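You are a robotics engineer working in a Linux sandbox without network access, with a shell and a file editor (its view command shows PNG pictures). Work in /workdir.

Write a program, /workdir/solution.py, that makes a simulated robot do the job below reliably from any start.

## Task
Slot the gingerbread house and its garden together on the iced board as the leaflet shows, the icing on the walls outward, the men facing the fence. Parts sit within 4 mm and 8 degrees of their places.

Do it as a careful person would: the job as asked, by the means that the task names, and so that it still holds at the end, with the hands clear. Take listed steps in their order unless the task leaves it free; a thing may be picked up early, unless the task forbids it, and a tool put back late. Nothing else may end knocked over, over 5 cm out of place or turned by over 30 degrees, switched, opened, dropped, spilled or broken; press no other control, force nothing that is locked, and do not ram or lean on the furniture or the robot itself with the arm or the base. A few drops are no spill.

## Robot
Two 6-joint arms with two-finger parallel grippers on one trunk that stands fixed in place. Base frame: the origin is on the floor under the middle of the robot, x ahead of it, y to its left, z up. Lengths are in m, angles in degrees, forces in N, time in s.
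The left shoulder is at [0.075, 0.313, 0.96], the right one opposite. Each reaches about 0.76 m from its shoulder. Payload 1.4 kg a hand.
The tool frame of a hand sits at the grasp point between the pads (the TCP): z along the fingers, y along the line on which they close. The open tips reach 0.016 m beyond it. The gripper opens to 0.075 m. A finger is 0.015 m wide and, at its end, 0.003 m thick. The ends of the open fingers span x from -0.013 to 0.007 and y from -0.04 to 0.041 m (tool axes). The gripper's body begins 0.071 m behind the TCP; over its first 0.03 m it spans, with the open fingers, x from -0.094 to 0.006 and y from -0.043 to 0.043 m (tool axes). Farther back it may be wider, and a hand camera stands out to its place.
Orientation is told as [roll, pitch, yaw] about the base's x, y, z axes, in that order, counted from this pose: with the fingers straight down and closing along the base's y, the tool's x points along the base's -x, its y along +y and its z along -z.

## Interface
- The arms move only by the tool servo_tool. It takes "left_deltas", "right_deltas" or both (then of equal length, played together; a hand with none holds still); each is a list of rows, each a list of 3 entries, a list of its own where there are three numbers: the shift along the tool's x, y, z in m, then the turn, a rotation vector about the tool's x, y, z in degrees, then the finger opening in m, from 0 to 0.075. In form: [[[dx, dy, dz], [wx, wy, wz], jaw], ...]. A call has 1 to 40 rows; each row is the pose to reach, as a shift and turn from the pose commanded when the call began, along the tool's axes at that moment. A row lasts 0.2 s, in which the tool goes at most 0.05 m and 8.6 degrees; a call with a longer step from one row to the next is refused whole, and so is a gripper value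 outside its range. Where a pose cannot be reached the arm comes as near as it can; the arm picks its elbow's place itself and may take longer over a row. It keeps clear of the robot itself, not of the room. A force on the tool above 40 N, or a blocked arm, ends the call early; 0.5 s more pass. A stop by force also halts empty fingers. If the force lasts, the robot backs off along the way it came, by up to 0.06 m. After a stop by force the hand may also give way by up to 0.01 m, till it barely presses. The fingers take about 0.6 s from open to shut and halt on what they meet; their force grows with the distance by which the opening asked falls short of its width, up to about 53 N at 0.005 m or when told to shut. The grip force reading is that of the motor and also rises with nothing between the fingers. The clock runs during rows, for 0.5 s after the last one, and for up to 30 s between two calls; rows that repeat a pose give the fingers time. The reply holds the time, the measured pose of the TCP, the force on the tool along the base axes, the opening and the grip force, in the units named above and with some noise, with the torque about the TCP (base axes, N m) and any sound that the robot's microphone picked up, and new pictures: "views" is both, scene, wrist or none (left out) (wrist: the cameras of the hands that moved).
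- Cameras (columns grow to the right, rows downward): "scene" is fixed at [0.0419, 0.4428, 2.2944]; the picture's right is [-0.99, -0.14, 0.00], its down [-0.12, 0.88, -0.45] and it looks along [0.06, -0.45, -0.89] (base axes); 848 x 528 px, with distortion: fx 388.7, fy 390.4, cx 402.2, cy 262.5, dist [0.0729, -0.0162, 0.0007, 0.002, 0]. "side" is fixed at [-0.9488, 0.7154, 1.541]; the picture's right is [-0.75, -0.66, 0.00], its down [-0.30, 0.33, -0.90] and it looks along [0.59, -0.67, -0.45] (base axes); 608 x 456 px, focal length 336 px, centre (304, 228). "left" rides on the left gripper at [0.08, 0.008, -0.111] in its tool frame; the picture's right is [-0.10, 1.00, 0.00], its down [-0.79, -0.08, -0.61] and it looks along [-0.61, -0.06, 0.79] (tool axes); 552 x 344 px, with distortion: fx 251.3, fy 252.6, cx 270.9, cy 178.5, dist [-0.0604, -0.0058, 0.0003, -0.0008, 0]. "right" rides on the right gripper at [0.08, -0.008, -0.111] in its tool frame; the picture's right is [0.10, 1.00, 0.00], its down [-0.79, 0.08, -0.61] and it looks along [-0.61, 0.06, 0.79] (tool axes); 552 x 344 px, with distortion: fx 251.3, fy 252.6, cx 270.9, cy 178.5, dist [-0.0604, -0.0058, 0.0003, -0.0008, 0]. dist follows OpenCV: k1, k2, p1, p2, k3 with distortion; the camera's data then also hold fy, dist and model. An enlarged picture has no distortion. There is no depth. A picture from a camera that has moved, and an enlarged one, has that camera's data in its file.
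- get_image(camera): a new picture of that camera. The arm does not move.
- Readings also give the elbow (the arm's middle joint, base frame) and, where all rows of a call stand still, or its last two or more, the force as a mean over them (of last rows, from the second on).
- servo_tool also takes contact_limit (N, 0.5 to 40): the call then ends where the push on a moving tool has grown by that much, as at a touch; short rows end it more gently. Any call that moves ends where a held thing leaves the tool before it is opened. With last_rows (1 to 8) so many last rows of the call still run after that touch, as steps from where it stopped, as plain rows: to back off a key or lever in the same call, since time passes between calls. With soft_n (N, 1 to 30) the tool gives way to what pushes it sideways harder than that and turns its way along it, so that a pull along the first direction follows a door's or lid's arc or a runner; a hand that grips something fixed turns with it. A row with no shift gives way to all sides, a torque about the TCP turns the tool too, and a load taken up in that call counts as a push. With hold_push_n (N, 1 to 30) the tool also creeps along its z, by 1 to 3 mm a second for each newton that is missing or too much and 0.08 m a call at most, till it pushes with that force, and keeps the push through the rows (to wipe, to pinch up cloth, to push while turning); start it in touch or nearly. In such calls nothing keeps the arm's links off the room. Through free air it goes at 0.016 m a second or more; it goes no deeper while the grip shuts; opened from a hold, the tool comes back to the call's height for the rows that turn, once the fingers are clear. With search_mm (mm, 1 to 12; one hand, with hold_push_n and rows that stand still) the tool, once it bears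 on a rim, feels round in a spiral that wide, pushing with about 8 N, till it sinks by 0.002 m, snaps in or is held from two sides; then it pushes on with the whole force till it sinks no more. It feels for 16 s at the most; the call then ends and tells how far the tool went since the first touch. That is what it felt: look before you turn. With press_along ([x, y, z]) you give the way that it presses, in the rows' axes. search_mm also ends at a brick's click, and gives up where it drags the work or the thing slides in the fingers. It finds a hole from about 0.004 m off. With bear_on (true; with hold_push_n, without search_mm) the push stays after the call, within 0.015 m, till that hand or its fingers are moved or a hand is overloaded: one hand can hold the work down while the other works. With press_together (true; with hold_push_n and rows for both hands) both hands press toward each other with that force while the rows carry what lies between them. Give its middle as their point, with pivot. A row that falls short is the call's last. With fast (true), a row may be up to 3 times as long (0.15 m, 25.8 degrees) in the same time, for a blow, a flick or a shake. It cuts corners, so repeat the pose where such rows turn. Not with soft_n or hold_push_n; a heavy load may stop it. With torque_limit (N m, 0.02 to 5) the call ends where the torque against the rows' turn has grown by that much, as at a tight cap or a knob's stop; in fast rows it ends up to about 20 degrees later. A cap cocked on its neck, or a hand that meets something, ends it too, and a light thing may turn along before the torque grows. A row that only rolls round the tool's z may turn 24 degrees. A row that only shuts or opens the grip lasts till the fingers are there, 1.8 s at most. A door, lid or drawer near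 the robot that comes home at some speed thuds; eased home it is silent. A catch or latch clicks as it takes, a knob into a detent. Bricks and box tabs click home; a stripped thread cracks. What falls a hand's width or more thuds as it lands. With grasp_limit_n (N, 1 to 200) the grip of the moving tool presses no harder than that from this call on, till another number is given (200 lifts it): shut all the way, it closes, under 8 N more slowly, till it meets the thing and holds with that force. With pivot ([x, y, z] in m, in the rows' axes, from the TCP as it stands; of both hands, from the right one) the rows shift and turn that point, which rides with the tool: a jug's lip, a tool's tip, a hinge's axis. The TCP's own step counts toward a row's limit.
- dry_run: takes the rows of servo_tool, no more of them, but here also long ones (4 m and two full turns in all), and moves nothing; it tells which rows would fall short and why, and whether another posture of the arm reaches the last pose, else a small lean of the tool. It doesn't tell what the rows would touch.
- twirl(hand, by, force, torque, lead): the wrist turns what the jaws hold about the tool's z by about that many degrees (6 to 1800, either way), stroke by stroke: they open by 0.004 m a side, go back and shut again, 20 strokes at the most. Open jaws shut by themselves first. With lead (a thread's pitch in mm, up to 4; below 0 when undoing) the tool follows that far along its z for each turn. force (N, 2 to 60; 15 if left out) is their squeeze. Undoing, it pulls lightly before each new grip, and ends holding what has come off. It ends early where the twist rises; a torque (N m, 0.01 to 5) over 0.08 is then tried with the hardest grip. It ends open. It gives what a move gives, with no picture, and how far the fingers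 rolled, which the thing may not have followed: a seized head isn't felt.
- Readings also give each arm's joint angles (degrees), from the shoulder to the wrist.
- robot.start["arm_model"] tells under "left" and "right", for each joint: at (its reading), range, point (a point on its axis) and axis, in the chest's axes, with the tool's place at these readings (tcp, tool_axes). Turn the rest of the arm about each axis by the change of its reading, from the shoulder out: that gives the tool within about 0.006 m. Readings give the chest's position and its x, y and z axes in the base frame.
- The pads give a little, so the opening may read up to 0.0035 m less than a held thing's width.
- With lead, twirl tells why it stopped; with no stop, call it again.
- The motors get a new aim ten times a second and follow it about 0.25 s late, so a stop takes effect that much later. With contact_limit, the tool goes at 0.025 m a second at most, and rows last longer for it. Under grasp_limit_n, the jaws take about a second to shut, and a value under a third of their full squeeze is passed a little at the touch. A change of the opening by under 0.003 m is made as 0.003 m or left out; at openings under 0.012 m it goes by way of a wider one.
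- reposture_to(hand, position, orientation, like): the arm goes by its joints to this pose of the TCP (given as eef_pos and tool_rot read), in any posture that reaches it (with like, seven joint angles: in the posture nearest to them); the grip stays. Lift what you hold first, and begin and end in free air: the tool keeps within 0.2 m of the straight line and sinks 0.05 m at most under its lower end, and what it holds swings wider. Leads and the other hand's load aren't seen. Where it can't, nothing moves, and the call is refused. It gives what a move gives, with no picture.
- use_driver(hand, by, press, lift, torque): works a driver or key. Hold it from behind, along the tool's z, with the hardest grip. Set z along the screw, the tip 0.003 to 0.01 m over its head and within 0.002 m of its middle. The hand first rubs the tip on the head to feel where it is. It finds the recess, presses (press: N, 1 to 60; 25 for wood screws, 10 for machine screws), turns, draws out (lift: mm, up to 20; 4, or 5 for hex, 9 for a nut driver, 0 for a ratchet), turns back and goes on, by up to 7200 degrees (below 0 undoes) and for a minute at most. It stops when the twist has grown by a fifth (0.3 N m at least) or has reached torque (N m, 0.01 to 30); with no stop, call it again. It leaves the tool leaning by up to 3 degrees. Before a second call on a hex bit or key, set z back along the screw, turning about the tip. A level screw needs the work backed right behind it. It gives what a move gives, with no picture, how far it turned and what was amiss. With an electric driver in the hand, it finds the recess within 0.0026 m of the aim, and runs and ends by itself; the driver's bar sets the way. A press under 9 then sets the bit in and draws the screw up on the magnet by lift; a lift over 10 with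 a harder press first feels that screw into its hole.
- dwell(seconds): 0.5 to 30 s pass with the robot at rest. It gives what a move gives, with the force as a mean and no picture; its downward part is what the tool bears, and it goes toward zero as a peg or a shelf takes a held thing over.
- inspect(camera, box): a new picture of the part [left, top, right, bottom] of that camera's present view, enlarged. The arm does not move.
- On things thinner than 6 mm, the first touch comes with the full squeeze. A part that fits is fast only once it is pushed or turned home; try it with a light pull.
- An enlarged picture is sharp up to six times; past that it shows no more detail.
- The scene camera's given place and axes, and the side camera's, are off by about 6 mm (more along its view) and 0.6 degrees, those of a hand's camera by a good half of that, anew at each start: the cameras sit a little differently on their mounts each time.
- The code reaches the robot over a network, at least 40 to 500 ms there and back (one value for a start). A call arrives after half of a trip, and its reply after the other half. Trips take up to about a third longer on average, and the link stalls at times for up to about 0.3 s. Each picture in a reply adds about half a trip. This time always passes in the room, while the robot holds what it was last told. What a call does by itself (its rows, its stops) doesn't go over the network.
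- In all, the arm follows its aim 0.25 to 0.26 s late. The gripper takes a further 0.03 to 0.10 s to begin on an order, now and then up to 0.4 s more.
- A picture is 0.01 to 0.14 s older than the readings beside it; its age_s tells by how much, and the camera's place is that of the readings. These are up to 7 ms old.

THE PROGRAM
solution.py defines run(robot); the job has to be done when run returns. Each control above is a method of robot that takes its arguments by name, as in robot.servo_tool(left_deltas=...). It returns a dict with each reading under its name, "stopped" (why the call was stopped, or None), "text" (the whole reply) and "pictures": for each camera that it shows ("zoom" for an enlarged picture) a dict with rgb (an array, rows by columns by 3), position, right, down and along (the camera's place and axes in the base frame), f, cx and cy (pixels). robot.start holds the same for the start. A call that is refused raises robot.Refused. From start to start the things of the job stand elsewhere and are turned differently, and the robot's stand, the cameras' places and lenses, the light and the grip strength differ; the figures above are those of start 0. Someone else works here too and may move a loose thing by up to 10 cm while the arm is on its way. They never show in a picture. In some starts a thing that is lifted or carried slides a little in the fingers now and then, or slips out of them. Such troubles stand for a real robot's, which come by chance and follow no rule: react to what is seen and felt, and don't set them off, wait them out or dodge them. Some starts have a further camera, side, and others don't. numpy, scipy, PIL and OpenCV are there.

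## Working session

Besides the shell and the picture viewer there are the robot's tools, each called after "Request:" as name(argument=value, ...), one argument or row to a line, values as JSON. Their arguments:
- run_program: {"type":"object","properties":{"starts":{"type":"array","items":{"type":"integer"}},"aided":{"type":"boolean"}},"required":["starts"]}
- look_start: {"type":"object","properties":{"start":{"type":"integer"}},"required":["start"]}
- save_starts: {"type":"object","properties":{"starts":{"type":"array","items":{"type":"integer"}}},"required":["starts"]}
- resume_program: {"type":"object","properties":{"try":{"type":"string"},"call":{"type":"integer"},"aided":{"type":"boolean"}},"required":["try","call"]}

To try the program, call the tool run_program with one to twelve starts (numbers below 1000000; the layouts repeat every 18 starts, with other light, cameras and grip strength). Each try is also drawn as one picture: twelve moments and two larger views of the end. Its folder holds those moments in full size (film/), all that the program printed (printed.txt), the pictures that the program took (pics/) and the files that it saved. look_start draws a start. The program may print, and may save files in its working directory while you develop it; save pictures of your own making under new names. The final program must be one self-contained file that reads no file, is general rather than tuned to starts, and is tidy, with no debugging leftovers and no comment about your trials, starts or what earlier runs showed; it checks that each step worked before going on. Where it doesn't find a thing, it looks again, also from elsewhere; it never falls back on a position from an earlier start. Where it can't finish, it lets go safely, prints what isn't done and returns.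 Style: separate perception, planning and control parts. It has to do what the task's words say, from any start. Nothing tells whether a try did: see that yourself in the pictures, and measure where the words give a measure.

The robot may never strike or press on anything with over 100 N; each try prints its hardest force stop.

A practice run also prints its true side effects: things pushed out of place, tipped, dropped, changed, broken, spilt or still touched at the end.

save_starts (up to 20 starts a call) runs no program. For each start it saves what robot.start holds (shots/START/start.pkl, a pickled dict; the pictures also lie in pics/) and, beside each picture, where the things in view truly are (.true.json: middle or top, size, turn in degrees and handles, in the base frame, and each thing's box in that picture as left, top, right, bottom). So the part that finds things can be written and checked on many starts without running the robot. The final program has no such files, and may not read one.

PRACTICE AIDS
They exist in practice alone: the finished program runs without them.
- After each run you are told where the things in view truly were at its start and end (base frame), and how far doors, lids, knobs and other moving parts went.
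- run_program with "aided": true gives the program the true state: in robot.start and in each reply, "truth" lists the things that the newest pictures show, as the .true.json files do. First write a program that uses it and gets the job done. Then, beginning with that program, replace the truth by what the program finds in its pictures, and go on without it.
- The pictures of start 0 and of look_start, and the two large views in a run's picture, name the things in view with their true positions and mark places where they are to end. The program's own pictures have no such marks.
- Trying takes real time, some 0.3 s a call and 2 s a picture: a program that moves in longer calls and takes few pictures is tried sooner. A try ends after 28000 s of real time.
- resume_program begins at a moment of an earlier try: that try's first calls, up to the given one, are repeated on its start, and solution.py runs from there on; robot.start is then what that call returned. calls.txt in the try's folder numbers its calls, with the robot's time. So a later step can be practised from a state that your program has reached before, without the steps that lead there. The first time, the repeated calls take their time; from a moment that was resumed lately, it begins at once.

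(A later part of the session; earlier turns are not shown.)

```bash
cd /workdir && cat exp/trace.py exp/snap.py exp/keep.py exp/sim.py exp/off.py; cat exp.sh
```

```text
# ---------- development tracing (not part of the final file) ----------
import time, traceback, pickle, os
np.set_printoptions(precision=1, suppress=True, linewidth=200)
LOG = open('log.txt', 'w', buffering=1); DEV = dict(t=0, n=0, B=None, goal=None, calls=0, depth=0)
_print = print
def log(*a): _print('%5.0f' % DEV['t'], ' ' * DEV['depth'], *a, file=LOG)
def mmdeg(s): return '[%s]' % ' '.join('%.1f' % v for v in np.r_[s[:3] / MM, s[3:] / DEG])
def overlay(pic, contours, name, k=2):
    im = cv2.resize(np.clip(pic.rgb, 0, 255).astype('u1'), None, fx=k, fy=k, interpolation=cv2.INTER_CUBIC)
    for c in contours:
        if c.picture is pic and len(c.points):
            for p, m, s, cr in zip(c.pixels(), c.misfit(), c.strength, c.crease):
                col = ((0, 200, 255) if cr else (0, 255, 0)) if s > 0.1 and abs(m) < 1.3 else (255, 0, 255)
                cv2.circle(im, (int((p[0] * k - .5) * 16), int((p[1] * k - .5) * 16)), 16, col, -1, cv2.LINE_AA, 4)
    cv2.imwrite('o_%s.jpg' % name, im[:, :, ::-1], [1, 85])
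def traced(cls, name, after=None, before=None):
    f = getattr(cls, name)
    def g(self, *a, **k):
        names = ' '.join(x.name for x in a if hasattr(x, 'name'))
        if before: log('>', name, names); before(self, *a)
        t = time.process_time(); DEV['depth'] += 1
        try: r = f(self, *a, **k)
        finally: DEV['depth'] -= 1
        if after:
            s = after(self, r, *a)
            if s is not None: log(name, names, s, '(%.1fs)' % (time.process_time() - t) if time.process_time() - t > .6 else '')
        return r
    setattr(cls, name, g)
_fit_init = Fit.__init__
def fit_init(self, pictures, *a, **k): _fit_init(self, pictures, *a, **k); DEV['fit'] = self; self.pictures = pictures; self.pic_list = pictures
Fit.__init__ = fit_init
_enl = Eyes.enlarged
def enlarged(self, arm, points): DEV['zoom'] = _enl(self, arm, points); return DEV['zoom']
Eyes.enlarged = enlarged
def shot(arm, tag, extra=()):
    DEV['n'] += 1; B = DEV['B']; scene = B.world.scene(); z = DEV.get('zoom')
    for pic, end in ((B.eyes.latest[arm], ''), (z, '_z')):
        if pic is None or pic.camera is not arm.camera: continue
        cs = [Contour(pic, b, scene) for b in scene if b.shape is not GRIPPER]
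        for c in cs: c.match(3)
        overlay(pic, cs, '%03d_%s%s' % (DEV['n'], tag, end))
        if end: DEV['zoom'] = None
    return '#%d' % DEV['n']
def err(arm):
    if arm.load is None or DEV['goal'] is None: return None
    return mmdeg(gap(DEV['slab'].world @ DEV['goal'], arm.load.world))
def slabs(s): return '%.3f %.3f %.1f' % (*s.world[:2, 3], yaw_of(s.world) / DEG)
_read = Arm.read
import re
def read(self, reply):
    if reply is not DEV.get('reply') and 'text' in reply:
        odd = [l for l in reply['text'].splitlines() if not re.match(r'(time_s|left_|right_|chest|picture|(left|right) joints allow|$)', l)]
        if odd and DEV['B']: log('TEXT', odd)
    _read(self, reply); DEV['t'] = reply['time_s']; DEV['calls'] += 1; DEV['reply'] = reply
Arm.read = read
traced(Eyes, '_fit_slab', lambda s, r, *a: DEV.setdefault('q', []).append('%.2f' % r.score))
traced(Eyes, '_fit_lying', lambda s, r, *a: DEV.setdefault('q', []).append('%.2f' % r.score))
_best = best_of
def best_of(fits):
    f = _best(fits); DEV['best'] = f.score if f else 0; return f
def quals(): return ','.join(DEV.pop('q', []))
traced(Eyes, 'track', lambda s, r, arm, slab: '%s %s %s res %s' % (r, quals(), slabs(slab), mmdeg(to_step(arm.residual))) + ('' if r else shot(arm, 'track')))
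traced(Eyes, 'find', lambda s, r, arm, slab, *a: '%s %s %s %s %s' % (r, quals(), slabs(slab), arm.offsets / DEG, shot(arm, 'find')))
traced(Eyes, 'find_loose', lambda s, r, arm, part, *a: '%s %s %s z%.3f %s' % (r, quals(), slabs(part), part.world[2, 3], shot(arm, 'loose')))
traced(Eyes, 'refit_loose', lambda s, r, arm, part, *a: '%s %s>%.2f %s z%.3f tilt %.0f %s' % (r, quals(), DEV['best'], slabs(part), part.world[2, 3], np.arccos(min(1, abs(part.world[2, 2]))) / DEG, shot(arm, 'refit')))
traced(Eyes, 'refit_seated', lambda s, r, arm, part: '%s %.2f %s %s' % (r, DEV['fit'].score, mmdeg(gap(part.seat, part.local)), '' if r else shot(arm, 'refit')))
traced(Eyes, 'examine', lambda s, r, arm, part: '%.2f %s %s %s' % (r, mmdeg(np.r_[part.misplacement()]), 'sits' if part.sits() else 'OFF', shot(arm, 'exam')))
traced(Eyes, 'align', lambda s, r, arm, w, part, *a: '%s %.2f hold %s %s %s %s' % (r, DEV['fit'].quality(part) if part in DEV['fit'].tallies else -1, mmdeg(to_step(arm.hold.local)), ' '.join(mmdeg(gap(p.seat, p.local)) for p in part.rests_on if p.fitted), shot(arm, 'align'), shot(w, 'watch') if w else ''))
traced(Seating, 'set_straight', lambda s, r, *a: mmdeg(gap(s.tool(s.height()), s.arm.tool.world)))
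traced(Builder, 'verify', None, lambda s, *a: None)
traced(Seating, 'enter', lambda s, r: '%s corner %s aim %s' % (s.height() < 0.01, s.offset() / MM, s.aim[:2] / MM))
traced(Arm, 'push', lambda s, r, *a: err(s))
traced(Arm, 'line', lambda s, r, *a: err(s))
traced(Arm, 'pinch', lambda s, r, *a: '%.1f' % (s.opening / MM))
traced(Arm, 'set_jaw', lambda s, r, *a: '%.1f' % (s.opening / MM))
traced(Planner, 'choose_grip', lambda s, r, *a: r and 'score %.1f lean %.0f open %.0f' % (r[0], np.arcsin(r[1][2, 0]) / DEG, r[3] / MM))
traced(Planner, 'choose_view', lambda s, r, *a: '')
traced(Seating, 'work_home', lambda s, r: r, lambda s: None)
traced(Builder, 'insert', lambda s, r, *a: DEV.update(goal=None), lambda s, arm, part, slab, goal: DEV.update(goal=goal, slab=slab))
traced(Builder, 'carry', lambda s, r, *a: 'done', lambda s, *a: None)
traced(Builder, 'slide', lambda s, r, slab, way: slabs(slab), lambda s, slab, way: log('  from', slabs(slab), 'to', way[-1][:2, 3] * 1e3))
traced(Planner, 'choose_handle', lambda s, r, *a: '%s %s lean %.0f n %d' % (r[0].name, r[1][:3, 3] * 1e3, np.arcsin(r[1][2, 0]) / DEG, r[4]))
def print(*a): _print(*a); log('PRINT', *a)
SN = open('snaps.pkl', 'wb')
class Counted:
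    def __init__(s, r): s.r, s.n, s.start, s.Refused = r, 0, r.start, r.Refused
    def __getattr__(s, name):
        def f(**k):
            s.n += 1; r = getattr(s.r, name)(**k)
            if name in ('get_image', 'inspect'): DEV['pic'] = s.n; snap('pic', call=s.n, cam=k['camera'], zoom=name == 'inspect')
            return r
        return f
def snap(tag, **k): pickle.dump(dict(tag=tag, t=DEV['t'], n=DEV['n'], at=DEV['B'].eyes.robot.n, s=snap_take(DEV['B']), **k), SN); SN.flush()
traced(Builder, 'grasp', None, lambda s, arm, part, *a: snap('pick', part=part.name))
def run(robot):
    robot = Counted(robot); B = DEV['B'] = Builder(robot); t0 = time.time()
    try: main(B)
    except Exception: log(traceback.format_exc()); print(traceback.format_exc().splitlines()[-1])
    print('t %.0f calls %d real %.0f cpu %.0f' % (DEV['t'], DEV['calls'], time.time() - t0, time.process_time()), 'fitted:', ''.join('0?1'[int(p.fitted) + int(p.fitted and p.sits())] for p in B.world.parts))
def main(B): B.build()
JL = []
_follow = Arm.follow
def follow(self, path):
    m0 = self.motors.copy(); j0 = self.joints.copy(); way = _follow(self, path)
    JL.append(dict(t=DEV['t'], h=self.name, m0=m0, m=self.motors.copy(), c=self.command.copy(), way=way, want=path[-1] - j0, miss=self.joints - path[-1], n=len(path), load=self.load is not None, lag=self.lag.copy()))
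    pickle.dump(JL, open('joints.pkl', 'wb')); return way
Arm.follow = follow
traced(Seating, 'allow_for_slide', lambda s, r: '%s %s' % (r, mmdeg(to_step(s.arm.hold.local))))
# ---------- development snapshots ----------
def snap_objects(B):
    W = B.world; A = list(B.arms.values())
    return [W, W.estimator, *W.slabs, *W.parts, *A, *(x for a in A for x in (a.tool, a.camera, a.hold))]
SNAP_KEYS = 'front back unseen state covariance local parent found lost_at seat lay_at offsets residual play lag motors command jaw squeeze load way_out opening hand'.split()
def snap_take(B):
    O = snap_objects(B); ids = {id(o): i for i, o in enumerate(O)}
    enc = lambda v: ('ref', ids[id(v)]) if id(v) in ids else ('arr', v.tolist()) if isinstance(v, np.ndarray) else ('val', v if v is None or isinstance(v, (str, bool)) else float(v))
    return dict(o=[{k: enc(v) for k, v in vars(o).items() if k in SNAP_KEYS} for o in O], bal=[b.tolist() for b in B.eyes.balance.values()])
def snap_put(B, s):
    O = snap_objects(B)
    for o, d in zip(O, s['o']):
        for k, (t, v) in d.items(): k == 'fitted' or setattr(o, k, O[v] if t == 'ref' else np.array(v) if t == 'arr' else v)
    for a, b in zip(B.arms.values(), s['bal']): B.eyes.balance[a] = np.array(b)
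def main(B):
    world = B.world
    B.survey()
    for slab in world.slabs[::-1]:
        B.persist(slab.name, lambda: B.arrange(slab), 5)
    for part in world.parts:
        if not B.persist(part.name, lambda: B.fit(part), 4):
            arm = B.arms[part.hand]
            if arm.load is not None:
                if not B.persist('stow', lambda: B.stow(part), 1):
                    arm.set_jaw(0.03); B.lose(part); arm.load = None
    for rack in world.racks.values():
        B.persist(rack.name, lambda: B.restore(rack), 3)
    for arm in B.arms.values():
        B.park(arm)
"offline planning harness: perfect perception, exact motion"
import sys,os; sys.path.insert(0,'/workdir'); os.chdir('/workdir')
from lib import *
import time
np.set_printoptions(precision=1,suppress=True,linewidth=200)
def layout(n):
    T={}
    for f in glob.glob(f'shots/{n}/pics/*.true.json'):
        d=json.load(open(f)); d=d if isinstance(d,list) else d.get('things',d)
        for t in d: T[(t['name'],tuple(t['centre']))]=t
    return lambda nm:[t for (k,_),t in sorted(T.items(),key=lambda kv:-kv[0][1][1]) if k==nm]
V=int(os.environ.get('V',0)); S={}
def note(k,v,f=min): S['cur'][k]=f(S['cur'].get(k,v),v)
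def follow(self,path):
    P=S['B'].planner; pts=P.hand_points(self); T=tool_pose(self.side,np.array(path))
    skip=[self.tool,self.load]+([] if S['travel'] else S['B'].world.slabs+[p for p in S['B'].world.parts if p is S.get('part') or self.load is not None])
    r=P.room(apply(T,pts),skip).min()*1e3
    if S['travel']: note('room',r)
    note('marg',joint_margin(np.array(path)-self.offsets).min()); S['rows']+=len(path)+3
    self.motors=path[-1]-self.offsets; self.opening=self.jaw if self.jaw else self.opening; self.reckon(); return np.zeros(6)
Arm.follow=follow
def set_jaw(self,o,s=0): self.jaw=min(o,WIDE_OPEN); self.opening=self.jaw
Arm.set_jaw=set_jaw
def pinch(self,w,s=0): self.jaw=0; self.opening=w
Arm.pinch=pinch
_line=Arm.line
def line(self,*g,**k):
    r=_line(self,*g,**k); note('miss',np.linalg.norm(gap(g[-1],self.tool.world)[:3])*1e3,max); return r
Arm.line=line
def work_home(self): self.arm.line(self.tool(0)); return True
Seating.work_home=work_home
_move=Builder.move
def move(self,arm,j):
    arm.back_out(); S['travel']=True
    try: _move(self,arm,j)
    finally: S['travel']=False
Builder.move=move
for nm in('locate','align','track','picture'): setattr(Eyes,nm,lambda *a,**k:True)
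Arm.rest=Eyes.examine=Eyes.refit_seated=Eyes.refit_loose=lambda *a,**k:True
_cg=Planner.choose_grip
def cg(self,arm,part,goals):
    r=_cg(self,arm,part,goals); S['part']=part
    if r: S['cur']['head']=yaw_of(r[2]@r[1]@FINGERS_DOWN)/DEG; S['cur']['score']=r[0]; S['cur']['lean']=np.arcsin(r[1][2,0])/DEG; S['cur']['open']=r[3]/MM
    return r
Planner.choose_grip=cg
_ch=Planner.choose_handle
def ch(self,slab,st):
    r=_ch(self,slab,st); S['cur'].setdefault('h',[]).append('%s(%.0f,%.0f)t%.0f %d/%d'%(r[0].name[0],*r[1][:2,3]*1e3,np.arcsin(r[1][2,0])/DEG,r[4],len(st))); return r
Planner.choose_handle=ch
_cs=Planner.choose_slant
def cs(self,st,att):
    r=_cs(self,st,att); S['cur']['slants']=len({id(_cs(self,st,k)) for k in range(8)}); T=st.slanted(r,st.part.kind.entry)
    S['cur']['smarg']=st.arm.margin(st.arm.solve(T)); S['cur']['sroom']=self.room(apply(T,self.hand_points(st.arm)),[st.part,st.slab,*self.hands,*st.part.rests_on]).min()*1e3; return r
Planner.choose_slant=cs
_w=Builder.watch
def watch(self,arm,part,later):
    w=_w(self,arm,part,later)
    if w is None: S['cur']['NOWATCH']=1; return w
    eye=w.camera.world[:3,3]; pts=apply(part.world,part.shape.sparse); lens=self.eyes.latest[w]
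    S['cur']['face']=abs(unit(pts.mean(0)-eye)@arm.tool.world[:3,1])*100
    sc=[b for b in self.world.scene() if b is not part and b is not w.tool]
    S['cur']['vis']=(lens.shows(lens.project(pts))&~hidden(eye,pts,sc)).mean()*100
    return w
Builder.watch=watch
_p=Builder.persist
def persist(self,what,step,tries):
    old=S['cur']; S['cur']=c={}; t=time.process_time(); r=_p(self,what,step,1); S['cur']=old
    bad=not r or c.get('room',9)<3 or c.get('marg',9)<2.9 or c.get('miss',0)>2 or 'NOWATCH' in c or c.get('vis',99)<40 or c.get('score',9)<3 or c.get('smarg',9)<3 or c.get('sroom',9)<1
    if c and(V or bad or 'h' in c): print('  %-13s'%what,'' if r else 'FAILED',' '.join('%s %s'%(k,v if k=='h' else '%.0f'%v) for k,v in c.items()),'%.0fs'%(time.process_time()-t))
    if not r:
        for p in self.world.parts:
            if p.name==what: p.parent,p.local,p.seat=self.world.board,p.goal,p.goal; self.arms[p.hand].load=None
    return True
Builder.persist=persist
STICKS={2:(.22,.0,60),3:(.27,-.05,100),5:(.28,-.05,80),7:(.29,-.05,120),8:(.37,0,90),16:(.28,.05,70),17:(.34,-.05,100)}
def setup(n,seed):
    class R: start=pickle.load(open(f'shots/{n}/start.pkl','rb'))
    B=S['B']=Builder(R()); W=B.world; g=layout(n); rnd=np.random.default_rng(seed*100+n); S.update(cur={},travel=False,rows=0)
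    def survey():
        for arm in B.arms.values():
            arm.offsets=rnd.normal(0,2.5*DEG,6)*(seed>0); arm.reckon(); p=B.eyes.latest[arm]=Picture(R.start['pictures'][arm.name],arm.camera); p.block(arm.tool,0.075)
        for slab,nm in zip(W.slabs,('iced cake board','door gable','window gable')):
            t=g(nm)[0]; slab.local=pose(*t['centre'][:2],W.table+slab.height,t['yaw']*DEG)
            for b in W.group(slab): b.found=True
        for p,t in zip(W.parts[5:7],g('gingerbread roof')):
            p.local=pose(*t['centre'][:2],t['centre'][2]-.0115,t['yaw']*DEG,t['tilt']*DEG); p.found=True; p.hang_on(W.support(p.world[:3,3]))
        p=W.parts[7]; p.found=True
        if n in STICKS: p.local=pose(*STICKS[n][:2],W.table+.006,STICKS[n][2]*DEG)
        else: p.parent=W.racks['right']; p.local=p.home if n not in(4,6,12) else placed(-60,-87,6,10)
        W.note_extent()
    B.survey=survey; return B
if __name__=='__main__':
    seed=int(sys.argv[2]) if len(sys.argv)>2 else 0
    for n in (range(18) if sys.argv[1]=='all' else map(int,sys.argv[1].split(','))):
        print('layout',n,flush=True); B=setup(n,seed); B.build()
"offline perception harness: replays stored pictures with the world state at that moment"
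import sys,os,time; sys.path.insert(0,'/workdir')
exec(open('/workdir/lib.py').read()); exec(open('/workdir/exp/snap.py').read())
class Fake:
    Refused=Exception
    def __init__(s,run): s.run=run; s.start=pickle.load(open('/workdir/shots/0/start.pkl','rb')); s.next={}
    def get_image(s,camera): return dict(pictures={camera:loadpic(s.next[camera])})
    def inspect(s,camera,box):
        d=loadpic(s.next[camera]); l,t,r,b=box; k=552/(r-l); f=d['f']*k; cx=(d['cx']-l)*k; cy=(d['cy']-t)*k
        K=np.array([[d['f'],0,d['cx']-.5],[0,d.get('fy',d['f']),d['cy']-.5],[0,0,1]]); K2=np.array([[f,0,cx-.5],[0,f,cy-.5],[0,0,1]])
        m=cv2.initUndistortRectifyMap(K,np.array(d['dist']),None,K2,(552,int((b-t)*k)),cv2.CV_32FC1)
        return dict(pictures=dict(zoom=dict(rgb=cv2.remap(d['rgb'],*m,cv2.INTER_CUBIC),f=f,cx=cx,cy=cy)))
def snaps(run):
    out=[]
    with open(run+'/snaps.pkl','rb') as f:
        while True:
            try: out.append(pickle.load(f))
            except EOFError: break
    files=sorted((f[:-4] for f in glob.glob(run+'/pics/*.png') if '/000_' not in f),key=lambda f:int(os.path.basename(f).split('_')[0]))
    for s,f in zip([s for s in out if s['tag']=='pic'],files): s['file']=f
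    return out
def mmdeg(s): return '[%s]' % ' '.join('%.1f' % v for v in np.r_[s[:3] / MM, s[3:] / DEG])
def setup(run,sn):
    R=Fake(run); B=Builder(R); snap_put(B,sn['s']); R.next[sn.get('cam')]=sn.get('file')
    return B,B.arms.get(sn.get('cam'))
def main_slab(B,arm):
    pic=B.eyes.latest[arm]; c=arm.camera.world; p=c[:3,3]+c[:3,2]*(B.world.table-c[2,3])/min(c[2,2],-.3)
    if arm.load is None: return min(B.world.slabs,key=lambda s:np.linalg.norm(apply(s.world,s.shape.box.mean(0))-(p+arm.tool.world[:3,3])/2))
    return min(B.world.slabs,key=lambda s:np.linalg.norm(apply(s.world,s.shape.box.mean(0))-arm.tool.world[:3,3]))
def view(B,arm,k=2,pic=None,bodies=None):
    pic=pic or B.eyes.latest[arm]; sc=B.world.scene(); cs=[Contour(pic,b,sc) for b in bodies or sc]
    for c in cs: c.match(3)
    return draw(pic,cs,k)
def crop(im,pic,pts,k=2,size=(400,400),pad=15):
    px=pic.project(pts); c=(px.min(0)+px.max(0))/2*k; r=(np.ptp(px,axis=0).max()/2+pad)*k
    return cv2.resize(cv2.getRectSubPix(np.ascontiguousarray(im),(int(2*r),int(2*r)),(float(c[0]),float(c[1]))),size,interpolation=cv2.INTER_CUBIC)
#!/bin/bash
# usage: exp.sh [file.py]  -> solution.py = src/[a-y] + tracing + file (may redefine main(B))
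cat src/[a-y]_*.py exp/snap.py exp/trace.py $1 > solution.py
```

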